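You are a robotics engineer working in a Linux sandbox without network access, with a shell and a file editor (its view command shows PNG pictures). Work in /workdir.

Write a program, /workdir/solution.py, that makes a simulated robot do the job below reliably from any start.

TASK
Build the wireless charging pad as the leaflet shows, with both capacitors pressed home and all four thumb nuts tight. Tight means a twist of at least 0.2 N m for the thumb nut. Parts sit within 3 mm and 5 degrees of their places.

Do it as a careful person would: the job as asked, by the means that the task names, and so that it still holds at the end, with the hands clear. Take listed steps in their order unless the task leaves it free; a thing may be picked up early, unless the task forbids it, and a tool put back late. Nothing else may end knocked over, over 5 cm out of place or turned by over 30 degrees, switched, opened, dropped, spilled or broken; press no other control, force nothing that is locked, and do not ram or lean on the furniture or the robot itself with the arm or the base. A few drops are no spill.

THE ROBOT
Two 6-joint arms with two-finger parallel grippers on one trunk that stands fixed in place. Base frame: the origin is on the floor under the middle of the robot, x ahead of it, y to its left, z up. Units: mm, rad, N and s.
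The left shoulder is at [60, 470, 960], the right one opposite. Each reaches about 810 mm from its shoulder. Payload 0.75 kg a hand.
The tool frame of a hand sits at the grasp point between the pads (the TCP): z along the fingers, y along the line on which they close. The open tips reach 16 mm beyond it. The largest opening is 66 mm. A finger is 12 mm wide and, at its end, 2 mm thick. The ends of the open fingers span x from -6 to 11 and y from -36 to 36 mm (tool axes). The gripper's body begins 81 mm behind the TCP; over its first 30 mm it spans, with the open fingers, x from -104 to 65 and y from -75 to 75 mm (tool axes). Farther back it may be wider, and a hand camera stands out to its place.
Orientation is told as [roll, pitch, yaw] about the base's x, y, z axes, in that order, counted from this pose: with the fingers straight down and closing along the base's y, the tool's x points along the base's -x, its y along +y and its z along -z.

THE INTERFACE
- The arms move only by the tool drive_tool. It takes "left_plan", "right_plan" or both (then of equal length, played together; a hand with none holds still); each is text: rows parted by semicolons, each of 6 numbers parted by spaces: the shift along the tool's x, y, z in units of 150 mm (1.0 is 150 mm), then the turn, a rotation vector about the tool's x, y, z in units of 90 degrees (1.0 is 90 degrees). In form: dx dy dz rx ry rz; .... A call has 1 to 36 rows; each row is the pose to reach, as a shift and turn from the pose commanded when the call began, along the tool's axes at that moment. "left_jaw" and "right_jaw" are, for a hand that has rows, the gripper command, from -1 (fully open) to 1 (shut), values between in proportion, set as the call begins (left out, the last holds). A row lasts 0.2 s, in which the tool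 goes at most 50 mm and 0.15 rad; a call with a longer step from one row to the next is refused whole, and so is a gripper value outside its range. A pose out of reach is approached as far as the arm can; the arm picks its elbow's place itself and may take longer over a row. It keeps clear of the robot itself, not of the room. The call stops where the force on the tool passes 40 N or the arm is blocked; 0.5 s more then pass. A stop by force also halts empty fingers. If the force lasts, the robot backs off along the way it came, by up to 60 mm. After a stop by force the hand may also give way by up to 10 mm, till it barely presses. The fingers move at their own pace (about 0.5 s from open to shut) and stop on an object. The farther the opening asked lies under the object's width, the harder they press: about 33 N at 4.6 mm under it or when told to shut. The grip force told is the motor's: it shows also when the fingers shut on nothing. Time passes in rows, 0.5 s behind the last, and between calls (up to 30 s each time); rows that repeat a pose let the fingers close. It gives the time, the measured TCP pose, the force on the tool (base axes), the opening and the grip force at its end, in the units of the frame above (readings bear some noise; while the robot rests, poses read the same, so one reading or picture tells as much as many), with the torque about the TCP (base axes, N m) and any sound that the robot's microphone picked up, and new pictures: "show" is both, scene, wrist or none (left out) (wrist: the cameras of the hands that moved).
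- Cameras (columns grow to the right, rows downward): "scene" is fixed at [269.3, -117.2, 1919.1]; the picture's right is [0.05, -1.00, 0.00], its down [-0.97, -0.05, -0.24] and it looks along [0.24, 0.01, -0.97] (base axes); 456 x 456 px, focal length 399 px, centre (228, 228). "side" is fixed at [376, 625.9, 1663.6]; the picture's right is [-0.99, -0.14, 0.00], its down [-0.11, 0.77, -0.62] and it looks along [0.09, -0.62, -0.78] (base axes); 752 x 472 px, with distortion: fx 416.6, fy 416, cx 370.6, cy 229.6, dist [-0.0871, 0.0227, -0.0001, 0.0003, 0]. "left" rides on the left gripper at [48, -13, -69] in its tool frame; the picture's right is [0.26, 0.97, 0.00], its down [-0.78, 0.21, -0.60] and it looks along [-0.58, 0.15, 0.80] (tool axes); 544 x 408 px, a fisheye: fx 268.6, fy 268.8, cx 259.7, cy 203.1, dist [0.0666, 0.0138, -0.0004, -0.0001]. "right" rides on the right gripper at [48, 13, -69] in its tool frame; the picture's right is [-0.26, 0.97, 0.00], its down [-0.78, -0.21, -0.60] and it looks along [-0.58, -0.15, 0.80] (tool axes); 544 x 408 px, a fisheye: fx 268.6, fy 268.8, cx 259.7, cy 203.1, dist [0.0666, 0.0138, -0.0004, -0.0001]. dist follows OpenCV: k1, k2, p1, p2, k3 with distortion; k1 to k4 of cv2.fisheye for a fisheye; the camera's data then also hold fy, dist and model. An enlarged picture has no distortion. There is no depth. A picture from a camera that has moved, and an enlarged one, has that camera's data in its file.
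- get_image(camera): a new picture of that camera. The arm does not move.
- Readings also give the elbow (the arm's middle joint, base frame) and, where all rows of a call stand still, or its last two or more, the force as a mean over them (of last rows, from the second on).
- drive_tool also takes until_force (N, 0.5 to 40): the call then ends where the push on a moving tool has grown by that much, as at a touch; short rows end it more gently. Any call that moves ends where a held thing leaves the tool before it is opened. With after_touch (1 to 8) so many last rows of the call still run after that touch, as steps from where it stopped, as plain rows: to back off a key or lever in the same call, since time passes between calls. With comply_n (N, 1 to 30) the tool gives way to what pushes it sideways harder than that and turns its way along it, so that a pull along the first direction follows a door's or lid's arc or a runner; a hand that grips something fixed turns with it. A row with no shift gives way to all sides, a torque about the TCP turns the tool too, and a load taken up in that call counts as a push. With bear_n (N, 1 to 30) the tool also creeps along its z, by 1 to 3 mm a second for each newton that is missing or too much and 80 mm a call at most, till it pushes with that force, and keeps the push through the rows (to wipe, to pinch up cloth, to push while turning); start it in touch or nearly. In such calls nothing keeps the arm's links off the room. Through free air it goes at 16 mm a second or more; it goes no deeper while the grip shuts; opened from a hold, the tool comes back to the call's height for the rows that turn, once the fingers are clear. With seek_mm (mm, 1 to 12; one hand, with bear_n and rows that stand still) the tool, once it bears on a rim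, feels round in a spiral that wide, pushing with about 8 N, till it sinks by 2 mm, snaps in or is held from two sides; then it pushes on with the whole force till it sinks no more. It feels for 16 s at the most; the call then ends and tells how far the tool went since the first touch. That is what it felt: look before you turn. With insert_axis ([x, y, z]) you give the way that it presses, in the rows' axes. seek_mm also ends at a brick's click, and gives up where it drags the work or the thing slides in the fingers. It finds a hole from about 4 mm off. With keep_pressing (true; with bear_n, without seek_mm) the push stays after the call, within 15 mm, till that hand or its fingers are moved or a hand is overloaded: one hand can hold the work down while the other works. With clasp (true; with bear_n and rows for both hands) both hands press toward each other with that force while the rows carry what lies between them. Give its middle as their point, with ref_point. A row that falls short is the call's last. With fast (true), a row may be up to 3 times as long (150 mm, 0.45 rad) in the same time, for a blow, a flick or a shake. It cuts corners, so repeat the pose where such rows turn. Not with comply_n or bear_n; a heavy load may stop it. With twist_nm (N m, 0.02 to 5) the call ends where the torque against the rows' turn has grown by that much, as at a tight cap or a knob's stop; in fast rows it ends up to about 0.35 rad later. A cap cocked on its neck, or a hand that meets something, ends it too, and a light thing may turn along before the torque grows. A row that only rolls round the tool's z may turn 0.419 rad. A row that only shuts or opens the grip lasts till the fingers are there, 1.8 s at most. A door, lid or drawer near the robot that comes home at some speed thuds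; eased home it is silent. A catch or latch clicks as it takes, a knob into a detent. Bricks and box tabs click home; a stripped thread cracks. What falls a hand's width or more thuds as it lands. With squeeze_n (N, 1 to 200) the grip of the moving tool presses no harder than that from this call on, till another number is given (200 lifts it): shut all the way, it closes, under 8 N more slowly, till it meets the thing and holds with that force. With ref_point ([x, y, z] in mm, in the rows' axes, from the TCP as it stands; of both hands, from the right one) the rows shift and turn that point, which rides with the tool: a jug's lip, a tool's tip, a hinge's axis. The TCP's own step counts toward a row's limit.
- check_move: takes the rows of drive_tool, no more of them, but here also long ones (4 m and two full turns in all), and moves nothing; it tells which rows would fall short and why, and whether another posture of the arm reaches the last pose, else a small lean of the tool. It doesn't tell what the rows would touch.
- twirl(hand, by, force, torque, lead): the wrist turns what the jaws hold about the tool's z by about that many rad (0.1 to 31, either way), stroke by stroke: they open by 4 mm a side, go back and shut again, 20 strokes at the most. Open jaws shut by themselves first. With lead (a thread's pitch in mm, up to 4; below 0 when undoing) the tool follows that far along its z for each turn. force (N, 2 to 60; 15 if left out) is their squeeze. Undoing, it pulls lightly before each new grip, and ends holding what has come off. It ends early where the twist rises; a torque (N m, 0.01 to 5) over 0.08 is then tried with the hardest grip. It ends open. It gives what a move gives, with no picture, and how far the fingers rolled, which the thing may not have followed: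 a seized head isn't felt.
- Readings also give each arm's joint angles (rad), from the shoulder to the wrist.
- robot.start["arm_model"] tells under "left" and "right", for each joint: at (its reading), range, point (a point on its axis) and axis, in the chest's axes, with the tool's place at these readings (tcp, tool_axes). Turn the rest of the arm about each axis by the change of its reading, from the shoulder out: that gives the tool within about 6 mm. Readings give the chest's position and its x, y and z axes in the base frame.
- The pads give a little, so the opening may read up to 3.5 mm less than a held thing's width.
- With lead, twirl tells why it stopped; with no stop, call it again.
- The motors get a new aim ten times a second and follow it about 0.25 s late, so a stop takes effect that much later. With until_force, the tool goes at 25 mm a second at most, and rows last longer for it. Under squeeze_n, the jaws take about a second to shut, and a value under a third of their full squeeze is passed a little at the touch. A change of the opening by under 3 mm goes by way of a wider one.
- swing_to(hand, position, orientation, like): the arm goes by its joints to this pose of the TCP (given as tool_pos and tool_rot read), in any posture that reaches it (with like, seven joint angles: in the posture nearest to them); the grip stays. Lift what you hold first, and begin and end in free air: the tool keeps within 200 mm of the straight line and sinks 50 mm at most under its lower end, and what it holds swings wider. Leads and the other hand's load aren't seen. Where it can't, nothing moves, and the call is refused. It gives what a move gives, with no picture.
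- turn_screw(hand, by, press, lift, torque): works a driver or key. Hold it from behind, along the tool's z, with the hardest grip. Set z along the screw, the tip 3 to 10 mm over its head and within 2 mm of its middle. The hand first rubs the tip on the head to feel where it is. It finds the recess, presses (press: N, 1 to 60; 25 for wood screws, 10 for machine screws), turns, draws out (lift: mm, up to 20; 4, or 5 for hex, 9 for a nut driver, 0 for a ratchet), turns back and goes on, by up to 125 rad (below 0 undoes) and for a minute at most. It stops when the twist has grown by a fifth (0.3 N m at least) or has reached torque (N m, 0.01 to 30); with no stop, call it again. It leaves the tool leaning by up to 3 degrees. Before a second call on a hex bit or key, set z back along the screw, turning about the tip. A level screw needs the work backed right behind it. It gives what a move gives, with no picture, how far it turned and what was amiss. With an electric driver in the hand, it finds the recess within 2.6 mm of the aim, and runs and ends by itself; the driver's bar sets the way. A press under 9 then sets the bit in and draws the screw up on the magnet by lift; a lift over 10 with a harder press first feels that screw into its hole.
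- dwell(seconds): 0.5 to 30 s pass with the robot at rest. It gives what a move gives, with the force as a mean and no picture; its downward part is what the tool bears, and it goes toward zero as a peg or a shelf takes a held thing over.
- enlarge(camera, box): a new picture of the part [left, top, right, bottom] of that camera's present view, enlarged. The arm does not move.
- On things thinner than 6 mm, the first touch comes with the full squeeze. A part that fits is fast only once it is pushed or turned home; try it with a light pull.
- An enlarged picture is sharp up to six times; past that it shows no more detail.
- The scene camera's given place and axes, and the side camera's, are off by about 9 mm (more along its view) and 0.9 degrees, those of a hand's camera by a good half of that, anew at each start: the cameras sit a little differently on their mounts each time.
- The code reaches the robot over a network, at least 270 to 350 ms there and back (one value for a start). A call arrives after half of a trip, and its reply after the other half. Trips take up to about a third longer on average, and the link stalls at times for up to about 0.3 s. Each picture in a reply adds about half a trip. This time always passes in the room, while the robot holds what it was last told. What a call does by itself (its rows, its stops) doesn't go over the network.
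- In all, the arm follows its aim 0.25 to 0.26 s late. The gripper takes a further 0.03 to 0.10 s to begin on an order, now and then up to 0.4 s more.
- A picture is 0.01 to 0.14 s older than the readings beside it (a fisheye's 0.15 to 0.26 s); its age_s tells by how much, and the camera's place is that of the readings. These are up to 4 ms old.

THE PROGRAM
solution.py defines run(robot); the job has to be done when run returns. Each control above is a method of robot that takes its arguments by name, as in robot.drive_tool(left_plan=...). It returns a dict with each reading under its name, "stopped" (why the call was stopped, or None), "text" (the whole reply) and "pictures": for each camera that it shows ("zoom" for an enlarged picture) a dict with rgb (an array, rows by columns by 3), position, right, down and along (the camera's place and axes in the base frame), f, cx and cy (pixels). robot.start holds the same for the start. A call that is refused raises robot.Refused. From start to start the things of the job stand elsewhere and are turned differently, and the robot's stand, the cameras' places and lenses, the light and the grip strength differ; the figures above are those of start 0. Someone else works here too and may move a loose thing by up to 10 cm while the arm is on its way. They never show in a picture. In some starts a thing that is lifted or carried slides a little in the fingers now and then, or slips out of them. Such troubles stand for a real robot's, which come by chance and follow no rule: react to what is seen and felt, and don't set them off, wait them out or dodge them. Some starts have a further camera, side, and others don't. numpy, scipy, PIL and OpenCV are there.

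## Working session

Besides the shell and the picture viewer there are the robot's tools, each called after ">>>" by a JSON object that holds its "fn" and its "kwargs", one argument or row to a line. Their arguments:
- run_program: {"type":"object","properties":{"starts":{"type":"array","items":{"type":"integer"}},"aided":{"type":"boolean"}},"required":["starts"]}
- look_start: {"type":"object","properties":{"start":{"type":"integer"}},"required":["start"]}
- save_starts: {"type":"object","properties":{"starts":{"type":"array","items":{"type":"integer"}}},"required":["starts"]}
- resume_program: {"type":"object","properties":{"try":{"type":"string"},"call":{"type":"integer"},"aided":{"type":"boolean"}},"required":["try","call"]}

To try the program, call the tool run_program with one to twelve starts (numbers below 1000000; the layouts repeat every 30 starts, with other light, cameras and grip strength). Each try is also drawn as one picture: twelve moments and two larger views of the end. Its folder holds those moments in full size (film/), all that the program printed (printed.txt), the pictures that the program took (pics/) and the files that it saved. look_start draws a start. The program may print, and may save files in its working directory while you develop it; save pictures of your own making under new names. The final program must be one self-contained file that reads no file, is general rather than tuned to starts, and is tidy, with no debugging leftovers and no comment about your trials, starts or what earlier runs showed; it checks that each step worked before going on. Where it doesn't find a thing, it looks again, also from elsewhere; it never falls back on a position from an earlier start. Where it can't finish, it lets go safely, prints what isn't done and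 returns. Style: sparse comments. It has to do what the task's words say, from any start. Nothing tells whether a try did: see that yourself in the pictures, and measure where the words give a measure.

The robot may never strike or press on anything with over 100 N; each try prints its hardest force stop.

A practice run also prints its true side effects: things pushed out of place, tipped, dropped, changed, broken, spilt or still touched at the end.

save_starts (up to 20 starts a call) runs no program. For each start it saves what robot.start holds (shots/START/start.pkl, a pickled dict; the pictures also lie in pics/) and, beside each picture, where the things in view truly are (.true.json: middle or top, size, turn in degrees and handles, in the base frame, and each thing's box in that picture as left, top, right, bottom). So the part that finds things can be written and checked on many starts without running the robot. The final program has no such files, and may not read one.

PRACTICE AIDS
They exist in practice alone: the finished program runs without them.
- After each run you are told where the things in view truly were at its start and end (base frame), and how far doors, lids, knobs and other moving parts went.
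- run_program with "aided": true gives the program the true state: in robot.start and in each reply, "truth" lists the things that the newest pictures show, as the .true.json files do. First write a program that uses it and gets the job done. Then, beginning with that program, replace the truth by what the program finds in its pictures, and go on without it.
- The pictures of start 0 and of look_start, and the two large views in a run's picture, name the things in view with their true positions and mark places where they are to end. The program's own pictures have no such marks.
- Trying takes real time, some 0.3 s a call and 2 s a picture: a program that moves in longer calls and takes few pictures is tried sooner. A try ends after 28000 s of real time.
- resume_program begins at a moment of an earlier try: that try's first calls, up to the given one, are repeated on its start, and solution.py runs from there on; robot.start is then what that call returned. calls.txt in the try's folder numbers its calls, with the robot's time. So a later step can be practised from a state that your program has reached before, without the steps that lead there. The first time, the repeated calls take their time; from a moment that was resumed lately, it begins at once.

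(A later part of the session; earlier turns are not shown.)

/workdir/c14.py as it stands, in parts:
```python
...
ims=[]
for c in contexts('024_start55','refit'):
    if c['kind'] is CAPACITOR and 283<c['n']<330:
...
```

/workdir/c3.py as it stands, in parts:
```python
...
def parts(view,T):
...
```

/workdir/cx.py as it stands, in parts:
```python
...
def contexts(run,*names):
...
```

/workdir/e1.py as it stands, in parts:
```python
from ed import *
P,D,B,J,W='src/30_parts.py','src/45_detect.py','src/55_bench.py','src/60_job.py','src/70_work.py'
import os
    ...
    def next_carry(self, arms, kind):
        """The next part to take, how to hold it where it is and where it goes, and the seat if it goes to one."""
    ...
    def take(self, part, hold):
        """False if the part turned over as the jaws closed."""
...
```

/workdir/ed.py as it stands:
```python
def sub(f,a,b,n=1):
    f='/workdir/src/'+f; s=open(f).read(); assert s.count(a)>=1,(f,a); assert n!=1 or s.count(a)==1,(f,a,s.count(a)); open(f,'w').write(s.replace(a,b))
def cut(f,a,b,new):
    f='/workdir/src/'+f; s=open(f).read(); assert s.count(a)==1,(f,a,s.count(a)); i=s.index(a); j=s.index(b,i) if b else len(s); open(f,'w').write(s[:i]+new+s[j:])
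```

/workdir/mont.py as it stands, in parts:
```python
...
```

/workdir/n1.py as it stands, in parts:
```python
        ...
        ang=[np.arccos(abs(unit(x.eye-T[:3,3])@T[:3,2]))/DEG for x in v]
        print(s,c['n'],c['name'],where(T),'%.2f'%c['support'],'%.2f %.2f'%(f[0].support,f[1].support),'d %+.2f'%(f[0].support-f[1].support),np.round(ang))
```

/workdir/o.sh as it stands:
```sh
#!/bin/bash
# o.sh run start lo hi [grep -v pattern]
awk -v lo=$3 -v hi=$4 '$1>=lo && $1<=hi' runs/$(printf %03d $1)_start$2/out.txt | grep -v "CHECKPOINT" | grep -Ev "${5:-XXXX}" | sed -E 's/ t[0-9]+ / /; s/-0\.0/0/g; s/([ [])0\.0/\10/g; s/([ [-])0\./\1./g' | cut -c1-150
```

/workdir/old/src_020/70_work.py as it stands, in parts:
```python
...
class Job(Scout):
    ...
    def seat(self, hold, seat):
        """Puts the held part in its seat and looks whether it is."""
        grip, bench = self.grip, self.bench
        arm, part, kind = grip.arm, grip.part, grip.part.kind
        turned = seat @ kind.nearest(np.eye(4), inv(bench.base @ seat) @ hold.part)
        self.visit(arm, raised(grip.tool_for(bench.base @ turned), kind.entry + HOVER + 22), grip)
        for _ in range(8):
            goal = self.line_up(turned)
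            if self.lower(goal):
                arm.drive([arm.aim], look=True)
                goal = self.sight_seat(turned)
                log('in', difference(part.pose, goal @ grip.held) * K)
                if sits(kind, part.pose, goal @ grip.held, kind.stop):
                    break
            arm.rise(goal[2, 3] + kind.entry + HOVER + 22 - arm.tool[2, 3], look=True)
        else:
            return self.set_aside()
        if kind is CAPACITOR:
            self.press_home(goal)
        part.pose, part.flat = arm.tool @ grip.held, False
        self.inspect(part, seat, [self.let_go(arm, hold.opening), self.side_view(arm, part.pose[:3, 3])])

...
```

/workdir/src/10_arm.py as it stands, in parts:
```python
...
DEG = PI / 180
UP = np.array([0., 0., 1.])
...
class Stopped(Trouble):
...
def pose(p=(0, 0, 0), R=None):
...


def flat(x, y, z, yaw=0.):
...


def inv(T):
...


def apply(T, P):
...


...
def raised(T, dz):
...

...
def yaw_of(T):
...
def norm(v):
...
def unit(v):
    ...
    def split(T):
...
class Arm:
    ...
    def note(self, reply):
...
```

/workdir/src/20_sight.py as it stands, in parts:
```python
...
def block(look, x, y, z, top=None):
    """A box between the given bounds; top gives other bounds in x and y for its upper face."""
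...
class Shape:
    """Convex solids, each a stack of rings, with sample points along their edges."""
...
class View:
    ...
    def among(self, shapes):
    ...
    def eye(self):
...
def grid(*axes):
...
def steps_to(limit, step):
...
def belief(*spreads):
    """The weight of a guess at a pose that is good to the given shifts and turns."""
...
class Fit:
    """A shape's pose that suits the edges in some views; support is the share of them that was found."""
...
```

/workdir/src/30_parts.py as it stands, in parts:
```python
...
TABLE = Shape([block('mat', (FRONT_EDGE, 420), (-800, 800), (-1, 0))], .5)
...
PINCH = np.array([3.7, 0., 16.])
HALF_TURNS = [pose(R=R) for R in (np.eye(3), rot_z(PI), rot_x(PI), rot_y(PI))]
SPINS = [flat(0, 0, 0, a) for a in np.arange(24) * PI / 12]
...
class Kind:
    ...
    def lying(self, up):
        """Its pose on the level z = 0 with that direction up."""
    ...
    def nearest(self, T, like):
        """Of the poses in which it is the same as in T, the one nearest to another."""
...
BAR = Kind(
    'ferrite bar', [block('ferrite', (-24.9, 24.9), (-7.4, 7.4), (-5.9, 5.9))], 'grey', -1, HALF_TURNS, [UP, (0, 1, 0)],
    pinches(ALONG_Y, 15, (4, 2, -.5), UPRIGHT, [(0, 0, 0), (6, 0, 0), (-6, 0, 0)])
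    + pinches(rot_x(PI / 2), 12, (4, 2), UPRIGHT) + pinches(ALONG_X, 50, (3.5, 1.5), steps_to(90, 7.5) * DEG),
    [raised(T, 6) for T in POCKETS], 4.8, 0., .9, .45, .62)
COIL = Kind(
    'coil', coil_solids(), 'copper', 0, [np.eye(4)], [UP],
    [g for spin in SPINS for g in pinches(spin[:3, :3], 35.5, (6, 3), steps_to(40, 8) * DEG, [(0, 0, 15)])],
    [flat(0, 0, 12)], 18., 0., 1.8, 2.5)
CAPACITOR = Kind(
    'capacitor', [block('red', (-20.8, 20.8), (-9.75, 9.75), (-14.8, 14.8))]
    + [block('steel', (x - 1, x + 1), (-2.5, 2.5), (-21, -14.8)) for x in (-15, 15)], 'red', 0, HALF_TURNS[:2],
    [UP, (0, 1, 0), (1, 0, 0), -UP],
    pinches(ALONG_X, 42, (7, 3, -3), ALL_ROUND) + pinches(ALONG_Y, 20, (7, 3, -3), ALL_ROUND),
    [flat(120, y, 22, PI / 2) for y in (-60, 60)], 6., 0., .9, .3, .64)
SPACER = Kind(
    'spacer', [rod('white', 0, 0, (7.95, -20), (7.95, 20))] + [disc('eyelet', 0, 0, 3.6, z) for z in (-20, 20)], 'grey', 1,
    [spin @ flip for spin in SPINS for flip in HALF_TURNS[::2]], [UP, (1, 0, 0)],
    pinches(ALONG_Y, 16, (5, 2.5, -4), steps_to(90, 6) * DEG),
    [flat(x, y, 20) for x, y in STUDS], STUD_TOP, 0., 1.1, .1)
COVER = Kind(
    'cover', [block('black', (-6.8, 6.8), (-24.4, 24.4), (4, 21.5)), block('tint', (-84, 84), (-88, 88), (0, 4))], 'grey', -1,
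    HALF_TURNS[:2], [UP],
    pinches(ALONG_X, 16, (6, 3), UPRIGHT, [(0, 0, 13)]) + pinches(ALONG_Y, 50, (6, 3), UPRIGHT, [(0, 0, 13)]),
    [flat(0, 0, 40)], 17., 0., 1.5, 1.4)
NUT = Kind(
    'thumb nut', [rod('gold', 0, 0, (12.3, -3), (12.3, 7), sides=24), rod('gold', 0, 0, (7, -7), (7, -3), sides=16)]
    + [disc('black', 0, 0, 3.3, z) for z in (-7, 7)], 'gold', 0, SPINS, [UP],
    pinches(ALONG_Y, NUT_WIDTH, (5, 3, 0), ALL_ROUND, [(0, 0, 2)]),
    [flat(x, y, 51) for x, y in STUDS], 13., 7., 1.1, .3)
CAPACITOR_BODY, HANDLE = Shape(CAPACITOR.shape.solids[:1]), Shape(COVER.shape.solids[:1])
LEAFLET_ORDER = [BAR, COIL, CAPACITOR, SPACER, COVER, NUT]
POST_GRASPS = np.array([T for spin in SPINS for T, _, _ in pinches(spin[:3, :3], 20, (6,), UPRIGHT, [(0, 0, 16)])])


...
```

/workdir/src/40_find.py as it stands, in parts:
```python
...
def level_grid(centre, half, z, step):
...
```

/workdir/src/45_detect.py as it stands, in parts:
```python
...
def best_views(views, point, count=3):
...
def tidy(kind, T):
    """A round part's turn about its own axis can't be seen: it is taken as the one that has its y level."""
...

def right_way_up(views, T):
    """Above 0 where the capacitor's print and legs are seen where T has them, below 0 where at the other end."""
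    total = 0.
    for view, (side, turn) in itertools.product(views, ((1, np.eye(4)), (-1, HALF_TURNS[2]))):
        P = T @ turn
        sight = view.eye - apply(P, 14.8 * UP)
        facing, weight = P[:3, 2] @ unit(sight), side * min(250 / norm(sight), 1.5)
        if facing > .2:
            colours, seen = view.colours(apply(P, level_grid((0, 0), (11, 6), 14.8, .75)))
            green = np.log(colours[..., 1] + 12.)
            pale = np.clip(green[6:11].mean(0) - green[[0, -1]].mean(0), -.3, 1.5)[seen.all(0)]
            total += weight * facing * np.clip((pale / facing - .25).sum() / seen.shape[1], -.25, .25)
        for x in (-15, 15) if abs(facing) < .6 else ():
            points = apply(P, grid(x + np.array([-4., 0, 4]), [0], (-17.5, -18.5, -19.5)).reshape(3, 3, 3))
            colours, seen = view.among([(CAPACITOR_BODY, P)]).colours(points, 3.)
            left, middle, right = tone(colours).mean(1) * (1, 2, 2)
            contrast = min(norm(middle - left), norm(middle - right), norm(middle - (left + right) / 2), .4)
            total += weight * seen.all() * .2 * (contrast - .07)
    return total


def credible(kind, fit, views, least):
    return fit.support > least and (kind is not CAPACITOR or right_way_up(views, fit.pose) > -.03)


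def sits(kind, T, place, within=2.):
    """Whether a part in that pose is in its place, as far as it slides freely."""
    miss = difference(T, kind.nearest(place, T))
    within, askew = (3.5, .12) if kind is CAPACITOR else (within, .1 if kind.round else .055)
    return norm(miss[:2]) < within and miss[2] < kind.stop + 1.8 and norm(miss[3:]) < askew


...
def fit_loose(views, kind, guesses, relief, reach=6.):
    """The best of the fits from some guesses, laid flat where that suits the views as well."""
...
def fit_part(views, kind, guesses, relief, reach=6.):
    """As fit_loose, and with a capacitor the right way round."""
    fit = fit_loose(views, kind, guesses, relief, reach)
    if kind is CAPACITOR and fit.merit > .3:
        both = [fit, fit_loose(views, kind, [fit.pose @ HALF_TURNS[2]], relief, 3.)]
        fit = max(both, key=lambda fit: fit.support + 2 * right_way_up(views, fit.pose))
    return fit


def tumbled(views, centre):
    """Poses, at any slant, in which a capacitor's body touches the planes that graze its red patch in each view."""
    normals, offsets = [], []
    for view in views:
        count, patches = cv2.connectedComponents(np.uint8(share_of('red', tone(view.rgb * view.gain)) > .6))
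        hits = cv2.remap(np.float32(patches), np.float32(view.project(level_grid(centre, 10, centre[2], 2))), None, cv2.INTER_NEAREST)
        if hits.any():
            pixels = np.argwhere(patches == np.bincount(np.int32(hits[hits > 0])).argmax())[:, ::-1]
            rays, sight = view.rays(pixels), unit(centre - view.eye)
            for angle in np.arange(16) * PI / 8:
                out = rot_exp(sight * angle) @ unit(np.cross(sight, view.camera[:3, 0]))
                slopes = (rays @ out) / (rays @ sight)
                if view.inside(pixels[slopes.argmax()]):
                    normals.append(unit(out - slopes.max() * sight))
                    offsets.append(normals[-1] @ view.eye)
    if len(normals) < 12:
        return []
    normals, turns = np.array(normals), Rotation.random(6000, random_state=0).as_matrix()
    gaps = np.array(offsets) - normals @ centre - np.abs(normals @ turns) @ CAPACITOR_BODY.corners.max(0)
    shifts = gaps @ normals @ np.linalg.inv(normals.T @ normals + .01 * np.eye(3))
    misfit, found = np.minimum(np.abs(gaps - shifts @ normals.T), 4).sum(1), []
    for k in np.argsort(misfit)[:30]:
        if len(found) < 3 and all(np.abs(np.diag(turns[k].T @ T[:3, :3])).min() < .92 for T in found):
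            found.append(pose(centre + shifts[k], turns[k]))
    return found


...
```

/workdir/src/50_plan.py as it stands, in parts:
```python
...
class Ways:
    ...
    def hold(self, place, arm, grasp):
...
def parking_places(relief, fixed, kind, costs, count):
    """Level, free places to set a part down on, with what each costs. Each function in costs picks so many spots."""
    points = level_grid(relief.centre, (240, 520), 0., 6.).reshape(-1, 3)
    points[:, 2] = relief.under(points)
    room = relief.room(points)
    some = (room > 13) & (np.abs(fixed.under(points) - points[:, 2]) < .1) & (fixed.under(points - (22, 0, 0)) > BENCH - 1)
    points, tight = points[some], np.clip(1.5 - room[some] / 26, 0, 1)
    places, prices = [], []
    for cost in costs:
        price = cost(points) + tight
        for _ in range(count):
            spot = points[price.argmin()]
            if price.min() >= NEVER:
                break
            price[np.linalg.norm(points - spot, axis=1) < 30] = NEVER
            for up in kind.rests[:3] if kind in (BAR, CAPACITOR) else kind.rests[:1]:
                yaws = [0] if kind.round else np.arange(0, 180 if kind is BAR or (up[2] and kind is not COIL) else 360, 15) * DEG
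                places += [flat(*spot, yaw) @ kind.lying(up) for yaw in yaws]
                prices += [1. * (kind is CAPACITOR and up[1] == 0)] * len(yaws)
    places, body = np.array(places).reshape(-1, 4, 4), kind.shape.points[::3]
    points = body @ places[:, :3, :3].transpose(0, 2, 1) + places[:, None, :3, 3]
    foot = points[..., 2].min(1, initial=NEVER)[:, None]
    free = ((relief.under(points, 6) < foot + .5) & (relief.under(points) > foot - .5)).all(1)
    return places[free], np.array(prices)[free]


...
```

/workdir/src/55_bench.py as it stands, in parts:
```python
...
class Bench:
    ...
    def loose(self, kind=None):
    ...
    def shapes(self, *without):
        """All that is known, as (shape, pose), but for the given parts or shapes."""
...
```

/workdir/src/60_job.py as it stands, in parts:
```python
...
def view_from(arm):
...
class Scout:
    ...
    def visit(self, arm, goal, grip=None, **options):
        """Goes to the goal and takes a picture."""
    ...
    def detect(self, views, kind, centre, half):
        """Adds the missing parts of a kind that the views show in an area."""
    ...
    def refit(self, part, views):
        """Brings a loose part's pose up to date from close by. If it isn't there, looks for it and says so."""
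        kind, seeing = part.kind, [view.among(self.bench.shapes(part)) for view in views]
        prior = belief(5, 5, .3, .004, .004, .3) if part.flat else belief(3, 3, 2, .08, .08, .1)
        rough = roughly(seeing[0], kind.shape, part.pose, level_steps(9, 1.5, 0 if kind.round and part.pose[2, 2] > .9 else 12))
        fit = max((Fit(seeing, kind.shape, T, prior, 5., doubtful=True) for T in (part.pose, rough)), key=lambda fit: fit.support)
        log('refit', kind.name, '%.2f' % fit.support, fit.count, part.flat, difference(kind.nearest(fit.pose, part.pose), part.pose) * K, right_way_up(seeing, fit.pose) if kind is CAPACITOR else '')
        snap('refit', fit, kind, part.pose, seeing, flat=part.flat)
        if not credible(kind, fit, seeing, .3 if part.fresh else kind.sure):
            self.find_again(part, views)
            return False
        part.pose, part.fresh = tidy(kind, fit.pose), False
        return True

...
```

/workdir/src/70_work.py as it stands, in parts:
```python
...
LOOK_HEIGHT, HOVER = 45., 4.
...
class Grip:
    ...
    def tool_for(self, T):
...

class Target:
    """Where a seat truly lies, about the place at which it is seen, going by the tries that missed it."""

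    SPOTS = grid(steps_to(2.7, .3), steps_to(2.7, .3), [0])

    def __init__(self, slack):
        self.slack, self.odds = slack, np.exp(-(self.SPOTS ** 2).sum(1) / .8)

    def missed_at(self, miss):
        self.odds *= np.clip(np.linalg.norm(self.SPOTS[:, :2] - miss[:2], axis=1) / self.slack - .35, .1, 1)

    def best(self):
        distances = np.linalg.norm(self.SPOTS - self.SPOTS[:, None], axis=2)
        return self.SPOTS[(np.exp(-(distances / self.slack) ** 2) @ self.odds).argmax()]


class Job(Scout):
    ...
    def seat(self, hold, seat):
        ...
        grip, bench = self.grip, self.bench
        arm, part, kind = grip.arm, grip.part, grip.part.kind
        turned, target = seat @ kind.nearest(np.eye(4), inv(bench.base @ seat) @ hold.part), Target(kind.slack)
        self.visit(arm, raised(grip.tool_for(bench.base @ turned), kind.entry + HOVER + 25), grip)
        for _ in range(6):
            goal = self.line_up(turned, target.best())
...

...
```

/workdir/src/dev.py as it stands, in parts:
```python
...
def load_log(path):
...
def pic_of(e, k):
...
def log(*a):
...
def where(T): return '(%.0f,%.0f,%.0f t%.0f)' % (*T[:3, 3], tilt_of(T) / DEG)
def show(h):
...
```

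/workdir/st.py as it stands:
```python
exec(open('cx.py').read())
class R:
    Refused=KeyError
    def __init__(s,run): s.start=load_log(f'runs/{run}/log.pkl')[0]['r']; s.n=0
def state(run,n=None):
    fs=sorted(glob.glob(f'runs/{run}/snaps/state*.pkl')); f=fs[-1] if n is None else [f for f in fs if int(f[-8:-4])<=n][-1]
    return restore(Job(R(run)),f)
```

```bash
cd /workdir && ./o.sh 24 47 30 50 'home|base ' ; ./o.sh 24 47 520 535 'home|base |nut 0|spun'; python3 u13.py 2>&1 | tail -20
```

```text
32 found coil .80/1.56 (568,308,745 t0)
32 found cover .77/1.44 (591,-178,759 t0)
32 found capacitor .95/1.71 (741,459,761 t0) .79/1.51 (650,551,759 t2)
32 found thumb nut .73/1.68 (454,-362,747 t0) .71/1.67 (353,-304,747 t0) .70/1.66 (390,-28,747 t0) .68/1.61 (369,49,747 t0)
32 found spacer .92/1.56 (400,-202,765 t0) .92/1.55 (349,-79,760 t0) .86/1.53 (373,179,760 t0) .85/1.48 (479,-112,765 t0)
32 found ferrite bar .78/1.47 (448,555,746 t0) .78/1.45 (510,562,746 t0) .74/1.42 (390,543,746 t0) .72/1.39 (357,272,746 t0) .74/1.35 (410,390,751 t0)
32 carry thumb nut r(390,-28,747 t0) w25 l8 q1.00 g9 -> r(437,-122,752 t0) w25 l8 q1.27 g9 stop
33 refit thumb nut .84 192 True [0 .2 .4 .1 0 0] 
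35 reached [-.4 .3 -1.8 0 .1 .1]
36 shut 23.30 of 24.70 31.30
36 held .91/0.48 166 px 1.8 NEW [1.4 .4 -1.3 .1 0 .4] w 23.3
36 skew [-.9 .2] [.1 .5 -.8 -.2 0 0]
38 TROUBLE stopped in row 15 (right hand): the held thing left the tool; the commanded pose is now the measured one
44 found thumb nut
44 carry thumb nut l(369,49,747 t0) w25 l0 q1.04 g9 -> l(473,256,752 t0) w25 l0 q1.37 g9 stop
46 refit thumb nut .66 204 True [.2 -.3 .1 0 0 0] 
49 reached [-.5 -.2 -.9 -.1 .2 .1]
50 shut 23.30 of 24.70 30.50
50 held .83/0.63 176 px 1.5 NEW [.1 -.2 -1.4 -.1 -1.3 .2] w 23.3
50 skew [-.9 1.2] [.3 -.2 -.8 1.0 .6 0]
531 routes thumb nut [1.4]
531 carry thumb nut r(449,-100,752 t0) w25 l23 q1.32 g9 -> r(482,-2,802 t0) w25 l23 q0.86 g9 seat
534 reached [-1.1 -.3 -.3 .1 .3 .1]
535 shut 23.80 of 24.70 30.60
535 held .72/0.38 135 px 2.6 NEW [-.1 .5 1.5 .2 .1 -.1] w 23.8
535 skew [2.1 -.1] [.2 -.3 1.9 0 .1 0]
```

```bash
cd /workdir && cat rp.py | head -40; cat > e12.py <<'EOF'
from ed import *
P,D,PL,B,J,W='30_parts.py','45_detect.py','50_plan.py','55_bench.py','60_job.py','70_work.py'
sub(P,"'gold', 0, SPINS, [UP],","'gold', 0, SPINS, [UP, (1, 0, 0), -UP],")
sub(P,"CAPACITOR_BODY, HANDLE = Shape(CAPACITOR.shape.solids[:1]), Shape(COVER.shape.solids[:1])\n",
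"""CAPACITOR_BODY, HANDLE = Shape(CAPACITOR.shape.solids[:1]), Shape(COVER.shape.solids[:1])
ROUND_THE_LEGS = Shape([block('unknown', (x - 2, x + 2), (-3.5, 3.5), (-22, -14.8)) for x in (-15, 15)])
END_FOR_END = {CAPACITOR: HALF_TURNS[2], NUT: raised(HALF_TURNS[2], 4)}
""")
cut(D,'def right_way_up','    total = 0.','''def print_and_legs(views, T):
    """Above 0 where the capacitor's print and legs are seen where T has them, below 0 where at the other end."""
''')
sub(D,"""            colours, seen = view.colours(apply(P, level_grid((0, 0), (11, 6), 14.8, .75)))
""","""            face = apply(P, level_grid((0, 0), (11, 6), 14.8, .75))
            colours, seen = view.among([(ROUND_THE_LEGS, P @ HALF_TURNS[2])]).colours(face, .5)
""")
cut(D,'def credible','def sits','''def right_way_round(kind, views, T):
    """Above 0 where the part's two ends are seen as T has them. The edges of a nut's collar show only where that is on top."""
    if kind is NUT:
        own, other = (Fit(views, kind.shape, P, belief(1.5, 1.5, 1.5, .03, .03, .03), 3., doubtful=True) for P in (T, T @ END_FOR_END[NUT]))
        return own.support - other.support - .15 * T[2, 2]
    return print_and_legs(views, T) if kind is CAPACITOR else 0.


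def credible(kind, fit, views, least):
    return fit.support > least and right_way_round(kind, views, fit.pose) > -.03


''')
cut(D,'''    """As fit_loose, and with a capacitor''','def tumbled','''    """As fit_loose, and with the part the right way round."""
    fit = fit_loose(views, kind, guesses, relief, reach)
    if kind in END_FOR_END and fit.merit > .3:
        both = [fit, fit_loose(views, kind, [fit.pose @ END_FOR_END[kind]], relief, 3.)]
        fit = max(both, key=lambda fit: fit.support + 2 * right_way_round(kind, views, fit.pose))
    return fit


''')
sub(J,"right_way_up(seeing, fit.pose) if kind is CAPACITOR else '')","right_way_round(kind, seeing, fit.pose) if kind is CAPACITOR else '')")
sub(PL,"""            for up in kind.rests[:3] if kind in (BAR, CAPACITOR) else kind.rests[:1]:
                yaws = [0] if kind.round else np.arange(0, 180 if kind is BAR or (up[2] and kind is not COIL) else 360, 15) * DEG
                places += [flat(*spot, yaw) @ kind.lying(up) for yaw in yaws]
                prices += [1. * (kind is CAPACITOR and up[1] == 0)] * len(yaws)
""","""            for up in rests:
                yaws = [0] if kind.round and up[2] else np.arange(0, 180 if kind is BAR or (up[2] and kind is not COIL) else 360, 15) * DEG
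                places += [flat(*spot, yaw) @ kind.lying(up) for yaw in yaws]
                prices += [1. * (kind is CAPACITOR and up[1] == 0) + 3. * (kind is NUT and up[2] < 1)] * len(yaws)
""")
sub(PL,"""    places, prices = [], []
    for cost in costs:""","""    places, prices, rests = [], [], kind.rests[:1 if kind is SPACER else 3]
    for cost in costs:""")
cut(W,'class Target:','    def missed_at','''class Target:
    """Where a seat truly lies, about the place at which it is seen, going by the tries that missed it.
    It tends to lie a little short of that along the line of sight."""

    SPOTS = grid(steps_to(3.1, .3), steps_to(3.1, .3), [0])

    def __init__(self, kind, sight):
        off = self.SPOTS + sight * (1, 1, 0) * (1. if kind.round else .35)
        self.slack, self.odds = kind.slack, np.exp(-(off ** 2).sum(1) / .6 + .7 * (off @ unit(sight * (1, 1, 0))) ** 2)

''')
sub(W,"""        turned, target = seat @ kind.nearest(np.eye(4), inv(bench.base @ seat) @ hold.part), Target(kind.slack)
        self.visit(arm, raised(grip.tool_for(bench.base @ turned), kind.entry + HOVER + 25), grip)
""","""        turned = seat @ kind.nearest(np.eye(4), inv(bench.base @ seat) @ hold.part)
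        view = self.visit(arm, raised(grip.tool_for(bench.base @ turned), kind.entry + HOVER + 25), grip)
        target = Target(kind, unit(apply(arm.tool, PINCH) - view.eye))
""")
EOF
python3 e12.py; cat u13.py | head -50
```

```text
# replay run 014 step by step, and keep the contexts of close-up fits
import sys,glob
RUN=sys.argv[1]
src=open(f'runs/{RUN}/solution.py').read(); exec(src)
L=load_log(f'runs/{RUN}/log.pkl')
class Div(Exception): pass
class Rep:
    class Refused(Exception): pass
    def __init__(s,n): s.n=n; s.start=s.full(0)
    def full(s,n):
        r=dict(L[n]['r']); r['pictures']={k:pic_of(L[n],k) for k in r['pictures']}; return r
    def __getattr__(s,name):
        def call(**kw):
            s.n+=1
            if s.n>=len(L): raise Div()
            e=L[s.n]
            if e['name']!=name or set(e['kw'])!=set(kw): raise Div()
            return s.full(s.n)
        return call
C=[]
def pack(v):
    d=dict(v.__dict__); d.pop('arm',None); d['rgb']=cv2.imencode('.png',v.rgb)[1]
    names={id(x):k for k,x in NAMED().items()}; names.update({id(k.shape):k.name for k in LEAFLET_ORDER})
    d['others']=[(names.get(id(s),('fingers',abs(s.solids[0][1][1,0,1])*2)),T) for s,T in v.others]; return d
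r0=Job.refit
def refit(s,part,views):
    C.append(dict(name='refit',n=s.robot.n,kind=part.kind.name,guess=part.pose,flat=part.flat,views=[pack(v.among(s.bench.shapes(part))) for v in views])); return r0(s,part,views)
Job.refit=refit
h0=Job.fit_held
def fit_held(s):
    g=s.grip; C.append(dict(name='held',n=s.robot.n,kind=g.part.kind.name,guess=g.arm.tool@g.held,tool=g.arm.tool,views=[pack(view_from(g.arm).among(s.bench.shapes(g.part)))])); return h0(s)
Job.fit_held=fit_held
i0=Job.inspect
def inspect(s,part,seat,view):
    b=s.fit_base(view); C.append(dict(name='inspect',n=s.robot.n,kind=part.kind.name,guess=part.kind.nearest(b@seat,part.pose),views=[pack(view.among(s.bench.shapes(part)))])); return i0(s,part,seat,view)
Job.inspect=inspect
for f in sorted(glob.glob(f'runs/{RUN}/snaps/state*.pkl'))[2:]:
    job=restore(Job(Rep(0)),f); n=job.robot.n
    for a in job.arms: a.reply=job.robot.full(n)
    b=job.bench
import pickle,numpy as np,cv2
from mont import mont
rows=pickle.load(open('ins.pkl','rb')); ims=[]
for k in ['ferrite bar','spacer','thumb nut']:
  for lo,hi in [(0,30),(30,45),(45,90)]:
    for which in (4,5):
        im=np.full((260,260,3),255,np.uint8); P=lambda p:(int(130+p[0]*40),int(130-p[1]*40))
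        for t in range(-3,4): cv2.line(im,P((t,-4)),P((t,4)),(200,200,200) if t else (0,0,0)); cv2.line(im,P((-4,t)),P((4,t)),(200,200,200) if t else (0,0,0))
        for r in rows:
            if r[2]==k and lo<=r[3]<hi:
                tilted=r[0] in('024_start56','024_start43','024_start58','024_start47')
                cv2.circle(im,P(r[which]),3,(0,160,0) if r[6] else (0,0,255),1 if tilted else -1)
        cv2.putText(im,'%s %d-%d %s'%(k,lo,hi,'before' if which==4 else 'after'),(2,12),0,.42,(0,0,0),1); ims.append(im)
mont(ims,'v/a.png',6)
```

```bash
cd /workdir && export OMP_NUM_THREADS=1 && cat > c15.py <<'EOF'
exec(open('cx.py').read())
new=print_and_legs
src=open('src/45_detect.py').read(); i=src.index('def print_and_legs'); j=src.index('def right_way_round')
exec(src[i:j].replace('print_and_legs','old').replace("view.among([(ROUND_THE_LEGS, P @ HALF_TURNS[2])]).colours(face, .5)","view.colours(face)"))
out=[]
for run in sorted(glob.glob('runs/02[34]_*')):
    run=run[5:]
    for c in contexts(run,'refit','inspect'):
        if c['kind'] is CAPACITOR and c['support']>.6:
            out.append((new(c['views'],c['pose']),old(c['views'],c['pose']),run,c['n'],c['name'],where(c['pose']),len(c['views'])))
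out.sort(); print(len(out))
for o in out[:24]: print('%.2f %.2f'%o[:2],*o[2:])
print(np.percentile([o[0] for o in out],[10,25,50,75]),np.percentile([o[1] for o in out],[10,25,50,75]))
for o in out: 
    if o[2]=='024_start55': print('%.2f %.2f'%o[:2],*o[2:])
EOF
python3 c15.py
```

```text
191
-1.03 -1.18 023_start19 171 inspect (507,-49,772 t1) 5
-0.68 -0.68 023_start5 263 refit (525,71,772 t177) 3
-0.68 -0.68 023_start5 298 refit (525,71,772 t177) 3
-0.68 -0.68 023_start5 268 refit (525,71,772 t176) 3
-0.68 -0.68 023_start5 248 refit (525,71,772 t177) 3
-0.68 -0.68 023_start5 278 refit (525,71,772 t177) 3
-0.68 -0.68 023_start5 288 refit (525,71,772 t177) 3
-0.68 -0.68 023_start5 308 refit (525,71,772 t177) 3
-0.68 -0.68 023_start5 273 refit (525,71,772 t177) 3
-0.68 -0.68 023_start5 253 refit (525,71,772 t176) 3
-0.68 -0.68 023_start5 303 refit (525,71,772 t177) 3
-0.68 -0.68 023_start5 283 refit (525,71,772 t177) 3
-0.68 -0.68 023_start5 293 refit (525,71,772 t177) 3
-0.68 -0.68 023_start5 243 refit (525,71,772 t177) 3
-0.68 -0.68 023_start5 258 refit (525,71,772 t176) 3
-0.42 -0.48 023_start19 168 inspect (507,-48,772 t1) 2
-0.36 -0.36 023_start19 144 refit (324,5,772 t0) 1
-0.24 -0.24 023_start19 134 refit (367,472,749 t90) 1
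-0.12 -0.12 023_start26 154 refit (669,438,758 t102) 3
-0.11 -0.12 024_start55 373 refit (426,-409,760 t90) 2
-0.10 -0.08 024_start55 353 refit (426,-409,760 t90) 2
-0.09 -0.09 024_start55 333 refit (426,-409,760 t90) 2
-0.09 -0.10 024_start55 383 refit (426,-409,760 t90) 2
-0.09 -0.09 024_start55 343 refit (426,-409,760 t90) 2
[-0.11  0.06  0.29  0.59] [-0.13  0.02  0.29  0.59]
-0.11 -0.12 024_start55 373 refit (426,-409,760 t90) 2
-0.10 -0.08 024_start55 353 refit (426,-409,760 t90) 2
-0.09 -0.09 024_start55 333 refit (426,-409,760 t90) 2
-0.09 -0.10 024_start55 383 refit (426,-409,760 t90) 2
-0.09 -0.09 024_start55 343 refit (426,-409,760 t90) 2
-0.09 -0.08 024_start55 403 refit (426,-409,760 t90) 2
-0.08 -0.11 024_start55 363 refit (426,-409,760 t90) 2
-0.08 -0.09 024_start55 323 refit (426,-409,760 t90) 2
-0.07 -0.11 024_start55 313 refit (426,-409,760 t90) 2
-0.06 -0.05 024_start55 393 refit (426,-409,760 t90) 2
-0.03 -0.03 024_start55 308 refit (426,-409,761 t90) 1
0.04 0.04 024_start55 295 refit (350,-84,761 t90) 1
0.08 0.16 024_start55 298 refit (350,-83,761 t90) 2
0.12 -0.11 024_start55 398 refit (426,-409,760 t90) 2
0.12 -0.11 024_start55 348 refit (426,-409,760 t90) 2
0.13 -0.13 024_start55 338 refit (426,-409,760 t90) 2
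0.13 -0.10 024_start55 368 refit (426,-409,760 t90) 2
0.13 -0.10 024_start55 358 refit (426,-409,760 t90) 2
0.13 -0.11 024_start55 388 refit (426,-409,760 t90) 2
0.13 -0.10 024_start55 328 refit (426,-409,760 t90) 2
0.14 -0.15 024_start55 408 refit (426,-409,760 t90) 2
0.14 -0.08 024_start55 378 refit (426,-409,760 t90) 2
0.14 -0.12 024_start55 318 refit (426,-409,760 t90) 2
0.20 0.20 024_start55 284 refit (347,443,761 t90) 2
0.31 0.31 024_start55 252 refit (567,533,760 t0) 1
0.56 0.56 024_start55 270 refit (362,449,764 t32) 2
0.62 0.62 024_start55 268 inspect (522,123,773 t1) 2
0.67 0.67 024_start55 272 refit (362,450,764 t33) 2
```

```bash
cd /workdir && export OMP_NUM_THREADS=1 && cat > n2.py <<'EOF'
exec(open('st.py').read())
def views_of(job,run,ns):
    L=load_log(f'runs/{run}/log.pkl'); out=[]
    for n in ns:
        e=L[n]; r=dict(e['r']); r['pictures']={k:pic_of(e,k) for k in r['pictures']}
        for a in job.arms:
            if a.side in r['pictures']: a.note(r); out.append(view_from(a))
    return out
if __name__=='__main__':
  for run,n,ns,pt in [('024_start47',39,range(39,45),(390,-28)),('024_start54',657,range(656,662),(440,-450))]:
    job=state(run,n); V=views_of(job,run,ns); b=job.bench
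    print([where(p.pose) for p in b.loose(NUT)],[np.round(v.eye) for v in V])
    b.parts.remove(min(b.loose(NUT),key=lambda p:norm(p.pose[:2,3]-pt)))
    t=time.time(); f=job.detect(V,NUT,np.r_[pt,751],140); print([(where(p.pose),p.flat) for p in f],time.time()-t)
  for run in sorted(glob.glob('runs/024_*')):
    run=run[5:]; job=state(run,34); b=job.bench; V=views_of(job,run,[*range(10,17),*range(25,33)])
    was=[p.pose for p in b.loose(NUT)]; b.parts=[p for p in b.parts if p.kind in (COIL,COVER,CAPACITOR)]
    t=time.time(); f=job.detect(V,NUT,b.fixtures[TABLE][:2,3],(260,600))
    print(run,len(V),[where(p.pose)+'%.2f'%right_way_round(NUT,[v.among(b.shapes(p)) for v in best_views(V,p.pose[:3,3])],p.pose) for p in f],'%.1f'%(time.time()-t),'%.1f'%max(min(norm(p.pose[:3,3]-T[:3,3]) for p in f) for T in was))
EOF
python3 n2.py
```

```text
['(454,-362,747 t0)', '(353,-304,747 t0)', '(390,-28,747 t0)', '(369,49,747 t0)'] [array([ 372.,  -98., 1002.]), array([ 376., -152., 1002.]), array([ 416., -184., 1002.])]
[('(450,-100,752 t180)', True)] 0.5512754917144775
['(458,-529,747 t0)'] [array([ 393., -243.,  901.]), array([ 348., -253., 1002.]), array([ 340., -307., 1003.])]
[('(401,-368,752 t180)', True)] 0.4859631061553955
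024_start31 15 ['(398,-185,752 t0)-0.02', '(480,-375,751 t178)0.09', '(353,-54,757 t177)0.05', '(420,-282,757 t174)0.10'] 2.3 4.5
024_start41 15 ['(322,-91,751 t176)0.07', '(379,-364,756 t178)0.07', '(303,-313,750 t176)0.09', '(398,-254,756 t178)0.08'] 2.7 4.3
024_start42 15 ['(385,-348,751 t177)0.10', '(366,-161,752 t178)0.09', '(479,-148,756 t175)0.08', '(461,-208,757 t178)0.11'] 2.3 4.6
024_start43 15 ['(400,-357,752 t179)0.10', '(458,-216,757 t178)0.07', '(431,-273,758 t180)0.05', '(468,-333,757 t179)0.07'] 2.3 5.0
024_start44 15 ['(347,-375,751 t179)0.11', '(408,-125,757 t179)0.07', '(330,-3,752 t179)0.08', '(340,66,751 t178)0.10'] 3.0 4.7
024_start47 15 ['(353,-304,751 t173)0.10', '(455,-362,750 t180)0.07', '(390,-28,752 t177)0.08'] 2.7 80.1
024_start48 15 ['(300,-28,751 t177)0.09', '(397,-327,757 t176)0.10', '(422,-150,756 t177)0.10', '(309,-314,751 t179)0.09'] 2.6 4.7
024_start50 15 ['(447,-349,751 t177)0.08', '(370,-158,756 t178)0.07', '(577,-53,756 t178)0.08'] 4.2 108.8
024_start54 15 ['(588,-448,751 t179)0.09', '(457,-528,751 t177)0.08', '(418,-334,757 t177)0.08', '(302,-216,747 t180)0.11'] 2.7 4.5
024_start55 15 ['(391,-364,751 t179)0.10', '(394,45,752 t179)0.10', '(546,-366,751 t178)0.09', '(409,-178,756 t179)0.08'] 2.5 4.9
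024_start56 15 ['(426,-11,752 t179)0.07', '(622,-61,756 t178)0.07', '(446,46,752 t177)0.09'] 3.3 57.3
024_start58 15 ['(458,-191,752 t0)-0.04', '(562,-365,751 t179)0.08', '(405,-264,751 t175)0.11'] 4.1 355.7
```

```bash
cd /workdir && export OMP_NUM_THREADS=1 && python3 - <<'EOF'
from ed import *
D='45_detect.py'
sub(D,"""The edges of a nut's collar show only where that is on top.\"\"\"""","""A nut has more edges to find with its collar on top,
    but only from close by.\"\"\"""")
sub(D,"""        return own.support - other.support - .15 * T[2, 2]
""","""        close = sum(len(outline) for outline in own.outlines if outline.shaded) / max(own.count, 1)
        return own.support - other.support - .15 * close * T[2, 2]
""")
EOF
python3 n2.py
```

```text
['(454,-362,747 t0)', '(353,-304,747 t0)', '(390,-28,747 t0)', '(369,49,747 t0)'] [array([ 372.,  -98., 1002.]), array([ 376., -152., 1002.]), array([ 416., -184., 1002.])]
[('(450,-100,752 t180)', True)] 0.535789966583252
['(458,-529,747 t0)'] [array([ 393., -243.,  901.]), array([ 348., -253., 1002.]), array([ 340., -307., 1003.])]
[('(400,-367,752 t0)', True)] 0.47693896293640137
024_start31 15 ['(480,-375,747 t0)0.06', '(353,-54,752 t0)0.10', '(398,-185,752 t0)0.13', '(420,-282,752 t0)0.05'] 2.2 0.1
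024_start41 15 ['(322,-91,747 t0)0.07', '(379,-364,752 t0)0.08', '(303,-312,747 t0)0.05', '(398,-254,752 t0)0.07'] 2.6 0.1
024_start42 15 ['(385,-348,747 t0)0.05', '(366,-161,747 t0)0.06', '(479,-148,752 t4)0.07', '(461,-209,752 t0)0.04'] 2.2 0.1
024_start43 15 ['(458,-216,752 t0)0.09', '(400,-357,747 t0)0.05', '(468,-334,752 t0)0.08', '(431,-274,755 t7)0.08'] 2.3 0.1
024_start44 15 ['(347,-375,747 t0)0.04', '(408,-125,752 t0)0.06', '(330,-3,747 t0)0.08', '(340,66,747 t0)0.04'] 2.3 0.1
024_start47 15 ['(454,-362,747 t0)0.07', '(353,-304,747 t0)0.05', '(390,-28,747 t0)0.07', '(369,49,747 t0)0.03'] 2.4 0.2
024_start48 15 ['(300,-28,747 t0)0.08', '(397,-328,752 t0)0.05', '(422,-150,752 t0)0.05', '(309,-314,747 t0)0.06'] 2.5 0.3
024_start50 15 ['(447,-349,747 t0)0.06', '(370,-158,752 t0)0.09', '(577,-53,752 t0)0.07', '(400,-54,752 t0)0.05'] 2.6 0.7
024_start54 15 ['(588,-448,747 t0)0.07', '(458,-528,747 t0)0.07', '(418,-334,752 t0)0.08', '(302,-214,747 t0)0.06'] 2.5 0.1
024_start55 15 ['(391,-364,747 t0)0.05', '(394,45,747 t0)0.06', '(546,-366,747 t0)0.06', '(409,-178,752 t0)0.07'] 2.4 0.2
024_start56 15 ['(426,-11,747 t0)0.08', '(621,-61,752 t0)0.08', '(446,46,747 t0)0.05', '(421,97,747 t0)0.04'] 2.4 0.4
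024_start58 15 ['(458,-191,752 t0)0.11', '(562,-365,747 t0)0.07', '(405,-264,747 t0)0.04', '(423,163,747 t0)0.05'] 2.4 0.1
```

```bash
cd /workdir && export OMP_NUM_THREADS=1 && cat > n3.py <<'EOF'
__name__='x'
exec(open('n2.py').read())
for run,n,ns,pt in [('024_start47',531,[532,*range(39,45)],(450,-100)),('024_start54',662,[663,*range(656,662)],(400,-368))]:
    job=state(run,n); V=views_of(job,run,ns); b=job.bench
    b.parts.remove(min(b.loose(NUT),key=lambda p:norm(p.pose[:2,3]-pt)))
    f=job.detect(V,NUT,np.r_[pt,751],140); p=f[0]; print(where(p.pose),p.flat,[right_way_round(NUT,[v.among(b.shapes(p)) for v in vs],p.pose) for vs in (V[:1],best_views(V,p.pose[:3,3]),V[1:])])
    for k in range(4):
        t=time.time(); part,take,leave,seat=b.next_carry(job.arms,NUT); print(show(take),'->',show(leave),seat is not None,'%.1fs'%(time.time()-t), 'depth %.1f'%((apply(inv(take.part)@take.tool,PINCH)-(0,0,2))@(inv(take.part)@take.tool)[:3,2]))
        if seat is not None: break
        part.pose=tidy(NUT,leave.part)
EOF
python3 n3.py
```

```text
(450,-100,752 t180) True [np.float64(0.14454913085058854), np.float64(0.05042666768221567), np.float64(-0.04893327838684791)]
r(450,-100,752 t180) w25 l45 q1.46 g5 -> r(419,10,807 t90) w25 l45 q1.29 g9 False 0.8s depth -0.0
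l(419,10,807 t90) w25 l45 q1.36 g9 -> l(482,-2,802 t0) w25 l45 q1.20 g9 True 0.2s depth 3.0
(401,-368,752 t180) True [np.float64(0.13801101248895992), np.float64(0.07451532604506474), np.float64(-0.04034629900706577)]
r(401,-368,752 t180) w25 l45 q2.07 g5 -> r(362,57,807 t90) w25 l45 q1.32 g9 False 0.8s depth 0.0
l(362,57,807 t90) w25 l45 q1.70 g9 -> l(324,80,802 t0) w25 l45 q1.14 g9 True 0.2s depth 5.0
```

```bash
cd /workdir && for r in 024_start58 024_start56 024_start43 023_start0 024_start55; do echo $r; grep -A9 " slide " runs/$r/out.txt | grep -E "slid|base" | sed -E 's/-0\.0/0/g' | cut -c1-110 | head -14;  grep -E "sliding" runs/$r/out.txt | tail -2 | cut -c1-110; n=$(grep sliding runs/$r/out.txt | tail -1 | cut -d' ' -f1); awk -v n=$n '$1>n && $1<n+4' runs/$r/out.txt | grep base; done; cat > d4.py <<'EOF'
exec(open('st.py').read())
seen={}
for run in sorted(glob.glob('runs/02[1-5]_*')):
    run=run[5:]; no=int(run.split('start')[1])%30
    try: b=state(run,34).bench; T=b.fixtures[TABLE]
    except Exception as e: continue
    if no not in seen: seen[no]=1; print(no,run,'table (%.0f,%.0f) %.1f'%(*T[:2,3],yaw_of(T)/DEG),'base (%.0f,%.0f) %.1f'%(*b.base[:2,3],yaw_of(b.base)/DEG))
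EOF
OMP_NUM_THREADS=1 python3 d4.py
```

```text
024_start58
55 t197 slide left 1.13 [-147.8 -25.9 0 0.0 0.0 0.0]
56 t202 base 0.88 700 [0.1 -0.1 0.3 0 0.0 0]
60 t211 sliding [-0.5 3.4 -0.2 0.4 0.8 0.3] [0.4 -2.7 0.0 0.0 0.0 -0.2]
61 t213 sliding [2.7 4.0 -0.3 0.4 0.5 0.6] [-1.8 -6.0 0.0 0.0 0.0 -0.4]
62 t215 sliding [2.1 2.0 -0.1 0.3 0.4 0.9] [-3.4 -7.5 0.0 0.0 0.0 -0.9]
63 t217 sliding [1.0 1.2 -0.1 0.2 0.4 0.4] [-4.2 -8.5 0.0 0.0 0.0 -1.1]
64 t220 sliding [-1.2 -3.0 -0.1 0.3 0.6 0.3] [-3.3 -6.0 0.0 0.0 0.0 -1.2]
66 t224 sliding [-10.4 -8.3 -1.8 0.2 0.7 -1.5] [6.4 1.6 0.0 0.0 0.0 -0.4]
67 t226 sliding [-10.3 -8.4 -1.9 0.2 0.9 -1.8] [14.6 8.3 0.0 0.0 0.0 0.6]
70 t231 base 0.84 700 [2.8 -0.4 -0.6 -0.1 -0.8 5.6]
024_start56
68 t242 slide left 1.49 [-146.4 -6.5 0.0 0 0.0 0]
69 t246 base 0.88 700 [-0.3 0.2 0.0 0.0 0 0.0]
73 t256 sliding [-0.8 5.3 -0.3 0.3 0.7 0.5] [0.6 -4.3 0.0 0.0 0.0 -0.2]
74 t259 sliding [4.6 6.6 -0.4 0.4 0.8 0.8] [-3.0 -9.5 0.0 0.0 0.0 -0.7]
75 t261 sliding [3.0 3.5 -0.7 0.6 0.8 0.8] [-5.5 -12.3 0.0 0.0 0.0 -1.0]
76 t264 sliding [-0.8 -0.5 -0.4 0.5 0.8 0.5] [-4.8 -12.0 0.0 0.0 0.0 -1.3]
77 t266 sliding [0 -1.2 -0.5 0.8 1.0 0.2] [-4.8 -11.0 0.0 0.0 0.0 -1.4]
82 t276 slide left 0.04 [15.3 15.2 0.0 0 0.0 4.1]
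83 t279 base 0.84 700 [0 0.4 -1.1 0.1 -0.9 -0.1]
89 t295 sliding [12.8 14.2 0.3 0.9 -0.6 0.8] [-10.2 -11.4 0.0 0.0 0.0 -0.4]
90 t297 sliding [6.6 7.0 0.2 1.3 -0.6 0.8] [-15.5 -17.0 0.0 0.0 0.0 -0.8]
91 t300 sliding [7.3 6.6 0.2 1.3 -0.9 1.4] [-21.3 -22.2 0.0 0.0 0.0 -1.5]
90 t297 sliding [6.6 7.0 0.2 1.3 -0.6 0.8] [-15.5 -17.0 0.0 0.0 0.0 -0.8]
91 t300 sliding [7.3 6.6 0.2 1.3 -0.9 1.4] [-21.3 -22.2 0.0 0.0 0.0 -1.5]
94 t305 base 0.82 700 [0.2 0.3 -1.0 0.1 -0.7 -3.0]
024_start43
67 t233 slide left 2.45 [-135.8 -11.6 0.0 0 0 0.0]
68 t240 base 0.90 700 [0.0 0.5 -1.5 -0.2 0.1 -0.1]
72 t250 sliding [2.3 4.6 -0.2 0.2 0.4 0.3] [-1.8 -3.7 0.0 0.0 0.0 -0.2]
73 t252 sliding [3.7 4.4 -0.4 0.4 0.6 1.0] [-4.7 -7.2 0.0 0.0 0.0 -0.7]
74 t254 sliding [0.7 1.9 -0.2 0.3 0.4 0.5] [-5.3 -8.7 0.0 0.0 0.0 -0.9]
75 t257 sliding [-0.8 -0.2 -0.1 0.3 0.6 0.3] [-4.7 -8.5 0.0 0.0 0.0 -1.1]
76 t259 sliding [0.6 -1.2 0 0.2 0.6 0.2] [-5.2 -7.5 0.0 0.0 0.0 -1.2]
81 t269 slide left 0.28 [8.8 10.5 0.0 0 0 -1.8]
82 t276 base 0.86 700 [-0.7 0.1 -1.3 -0.1 -0.8 0.1]
86 t285 sliding [15.7 13.8 -0.3 0.8 -0.3 1.7] [-12.6 -11.0 0.0 0.0 0.0 -0.9]
87 t287 sliding [11.0 9.3 -0.3 0.9 -0.5 2.1] [-21.4 -18.5 0.0 0.0 0.0 -1.9]
88 t290 sliding [14.0 11.8 -0.2 1.6 -0.6 1.9] [-25.0 -25.0 0.0 0.0 0.0 -2.8]
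91 t296 base 0.88 700 [-0.1 0.5 -1.1 0 -0.7 -1.1]
91 t296 slide left 0.24 [-14.2 -13.1 0.0 0 0 -0.8]
117 t358 sliding [-5.2 -3.0 -0.9 -0.0 0.9 -0.8] [12.8 8.6 0.0 0.0 0.0 1.0]
118 t360 sliding [-6.9 -4.2 -0.7 -0.1 1.4 -0.6] [18.3 12.0 0.0 0.0 0.0 1.3]
121 t365 base 0.88 700 [0.9 -0.5 -1.3 -0.1 -0.8 -0.2]
023_start0
66 t232 slide right 1.69 [-119.3 25.7 0 0.0 0.0 0.0]
68 t244 base 0.89 700 [-0.3 -0.2 -0.3 0 -0.1 0]
72 t253 sliding [0.1 -3.9 -1.3 -0.2 0.7 -0.9] [-0.1 3.1 0.0 0.0 0.0 0.4]
73 t255 sliding [3.0 -4.9 -1.0 -0.3 0.9 -0.8] [-2.4 7.0 0.0 0.0 0.0 0.9]
74 t257 sliding [0.8 -1.7 -1.2 -0.4 0.7 -0.4] [-3.1 8.4 0.0 0.0 0.0 1.0]
75 t260 sliding [-1.8 1.4 -1.0 -0.4 0.6 -0.1] [-1.7 7.3 0.0 0.0 0.0 1.1]
76 t262 sliding [-0.4 1.5 -1.0 -0.4 0.8 0.0] [-1.3 6.1 0.0 0.0 0.0 1.1]
77 t263 sliding [2.5 1.6 -0.7 -0.3 0.6 0.1] [-3.3 4.8 0.0 0.0 0.0 1.0]
78 t265 sliding [-2.6 2.8 -0.9 -0.3 0.6 0.6] [-1.3 2.6 0.0 0.0 0.0 0.7]
81 t271 base 0.87 700 [2.6 0.0 0.6 -0.0 -0.1 -2.2]
024_start55
66 t225 slide left 0.41 [-117.7 -25.9 0.0 0 0.0 0]
67 t230 base 0.89 700 [-0.3 0 0.0 0 0.0 0.0]
71 t239 sliding [0.6 5.5 -0.2 0.3 0.7 0.6] [-0.5 -4.4 0.0 0.0 0.0 -0.3]
72 t242 sliding [2.2 4.3 -0.2 0.5 0.9 0.8] [-2.2 -7.9 0.0 0.0 0.0 -0.7]
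73 t244 sliding [-0.9 0.8 0.1 0.6 0.9 0.3] [-1.5 -8.5 0.0 0.0 0.0 -0.8]
74 t246 sliding [0.5 -1.3 -0.2 0.7 0.9 0.1] [-1.9 -7.5 0.0 0.0 0.0 -0.9]
75 t248 sliding [0.2 -1.2 -0.1 0.6 0.8 0] [-2.1 -6.5 0.0 0.0 0.0 -0.9]
76 t250 sliding [-0.6 -1.1 -0.1 0.4 0.3 -0.2] [-1.6 -5.6 0.0 0.0 0.0 -0.8]
77 t252 sliding [-2.1 -1.4 0.1 0.5 0.7 -0.5] [0.1 -4.5 0.0 0.0 0.0 -0.6]
80 t257 base 0.85 700 [2.3 -1.9 1.0 -0.0 -0.0 1.6]
0 021_start0 table (595,-62) -0.3 base (570,-62) -0.4
10 021_start10 table (553,85) -0.4 base (514,83) -9.1
15 021_start15 table (492,93) 0.3 base (535,82) 167.8
16 021_start16 table (500,86) -0.6 base (479,86) -0.6
19 021_start19 table (496,40) -0.1 base (477,55) -0.1
2 021_start2 table (500,50) 1.1 base (478,48) 1.3
3 021_start3 table (450,-52) 1.1 base (423,-45) -1.9
4 021_start4 table (595,93) 0.3 base (560,79) 1.8
6 021_start6 table (594,32) -0.4 base (569,37) -0.6
7 021_start7 table (503,-18) -1.1 base (457,-13) -0.0
8 021_start8 table (503,-14) -0.3 base (517,-19) -5.0
9 021_start9 table (493,-63) -0.2 base (463,-51) -4.4
13 023_start13 table (600,38) -0.4 base (564,28) 1.6
22 023_start22 table (551,43) 0.4 base (528,25) 1.6
26 023_start26 table (605,89) 0.1 base (580,75) 4.2
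5 023_start5 table (551,-13) -0.2 base (520,-7) 3.5
1 024_start31 table (497,95) 0.7 base (472,79) 4.1
11 024_start41 table (498,-56) 0.4 base (471,-36) 1.2
12 024_start42 table (548,92) 0.6 base (529,107) 2.0
14 024_start44 table (492,90) -0.1 base (470,89) -0.3
17 024_start47 table (551,88) -0.3 base (513,90) 4.3
18 024_start48 table (493,39) -0.2 base (479,26) 1.6
20 024_start50 table (498,94) 0.5 base (471,87) -2.8
24 024_start54 table (500,-9) 0.3 base (483,-11) -2.3
25 024_start55 table (546,91) 0.1 base (521,90) 0.0
28 024_start58 table (602,90) 0.2 base (578,90) 0.1
```

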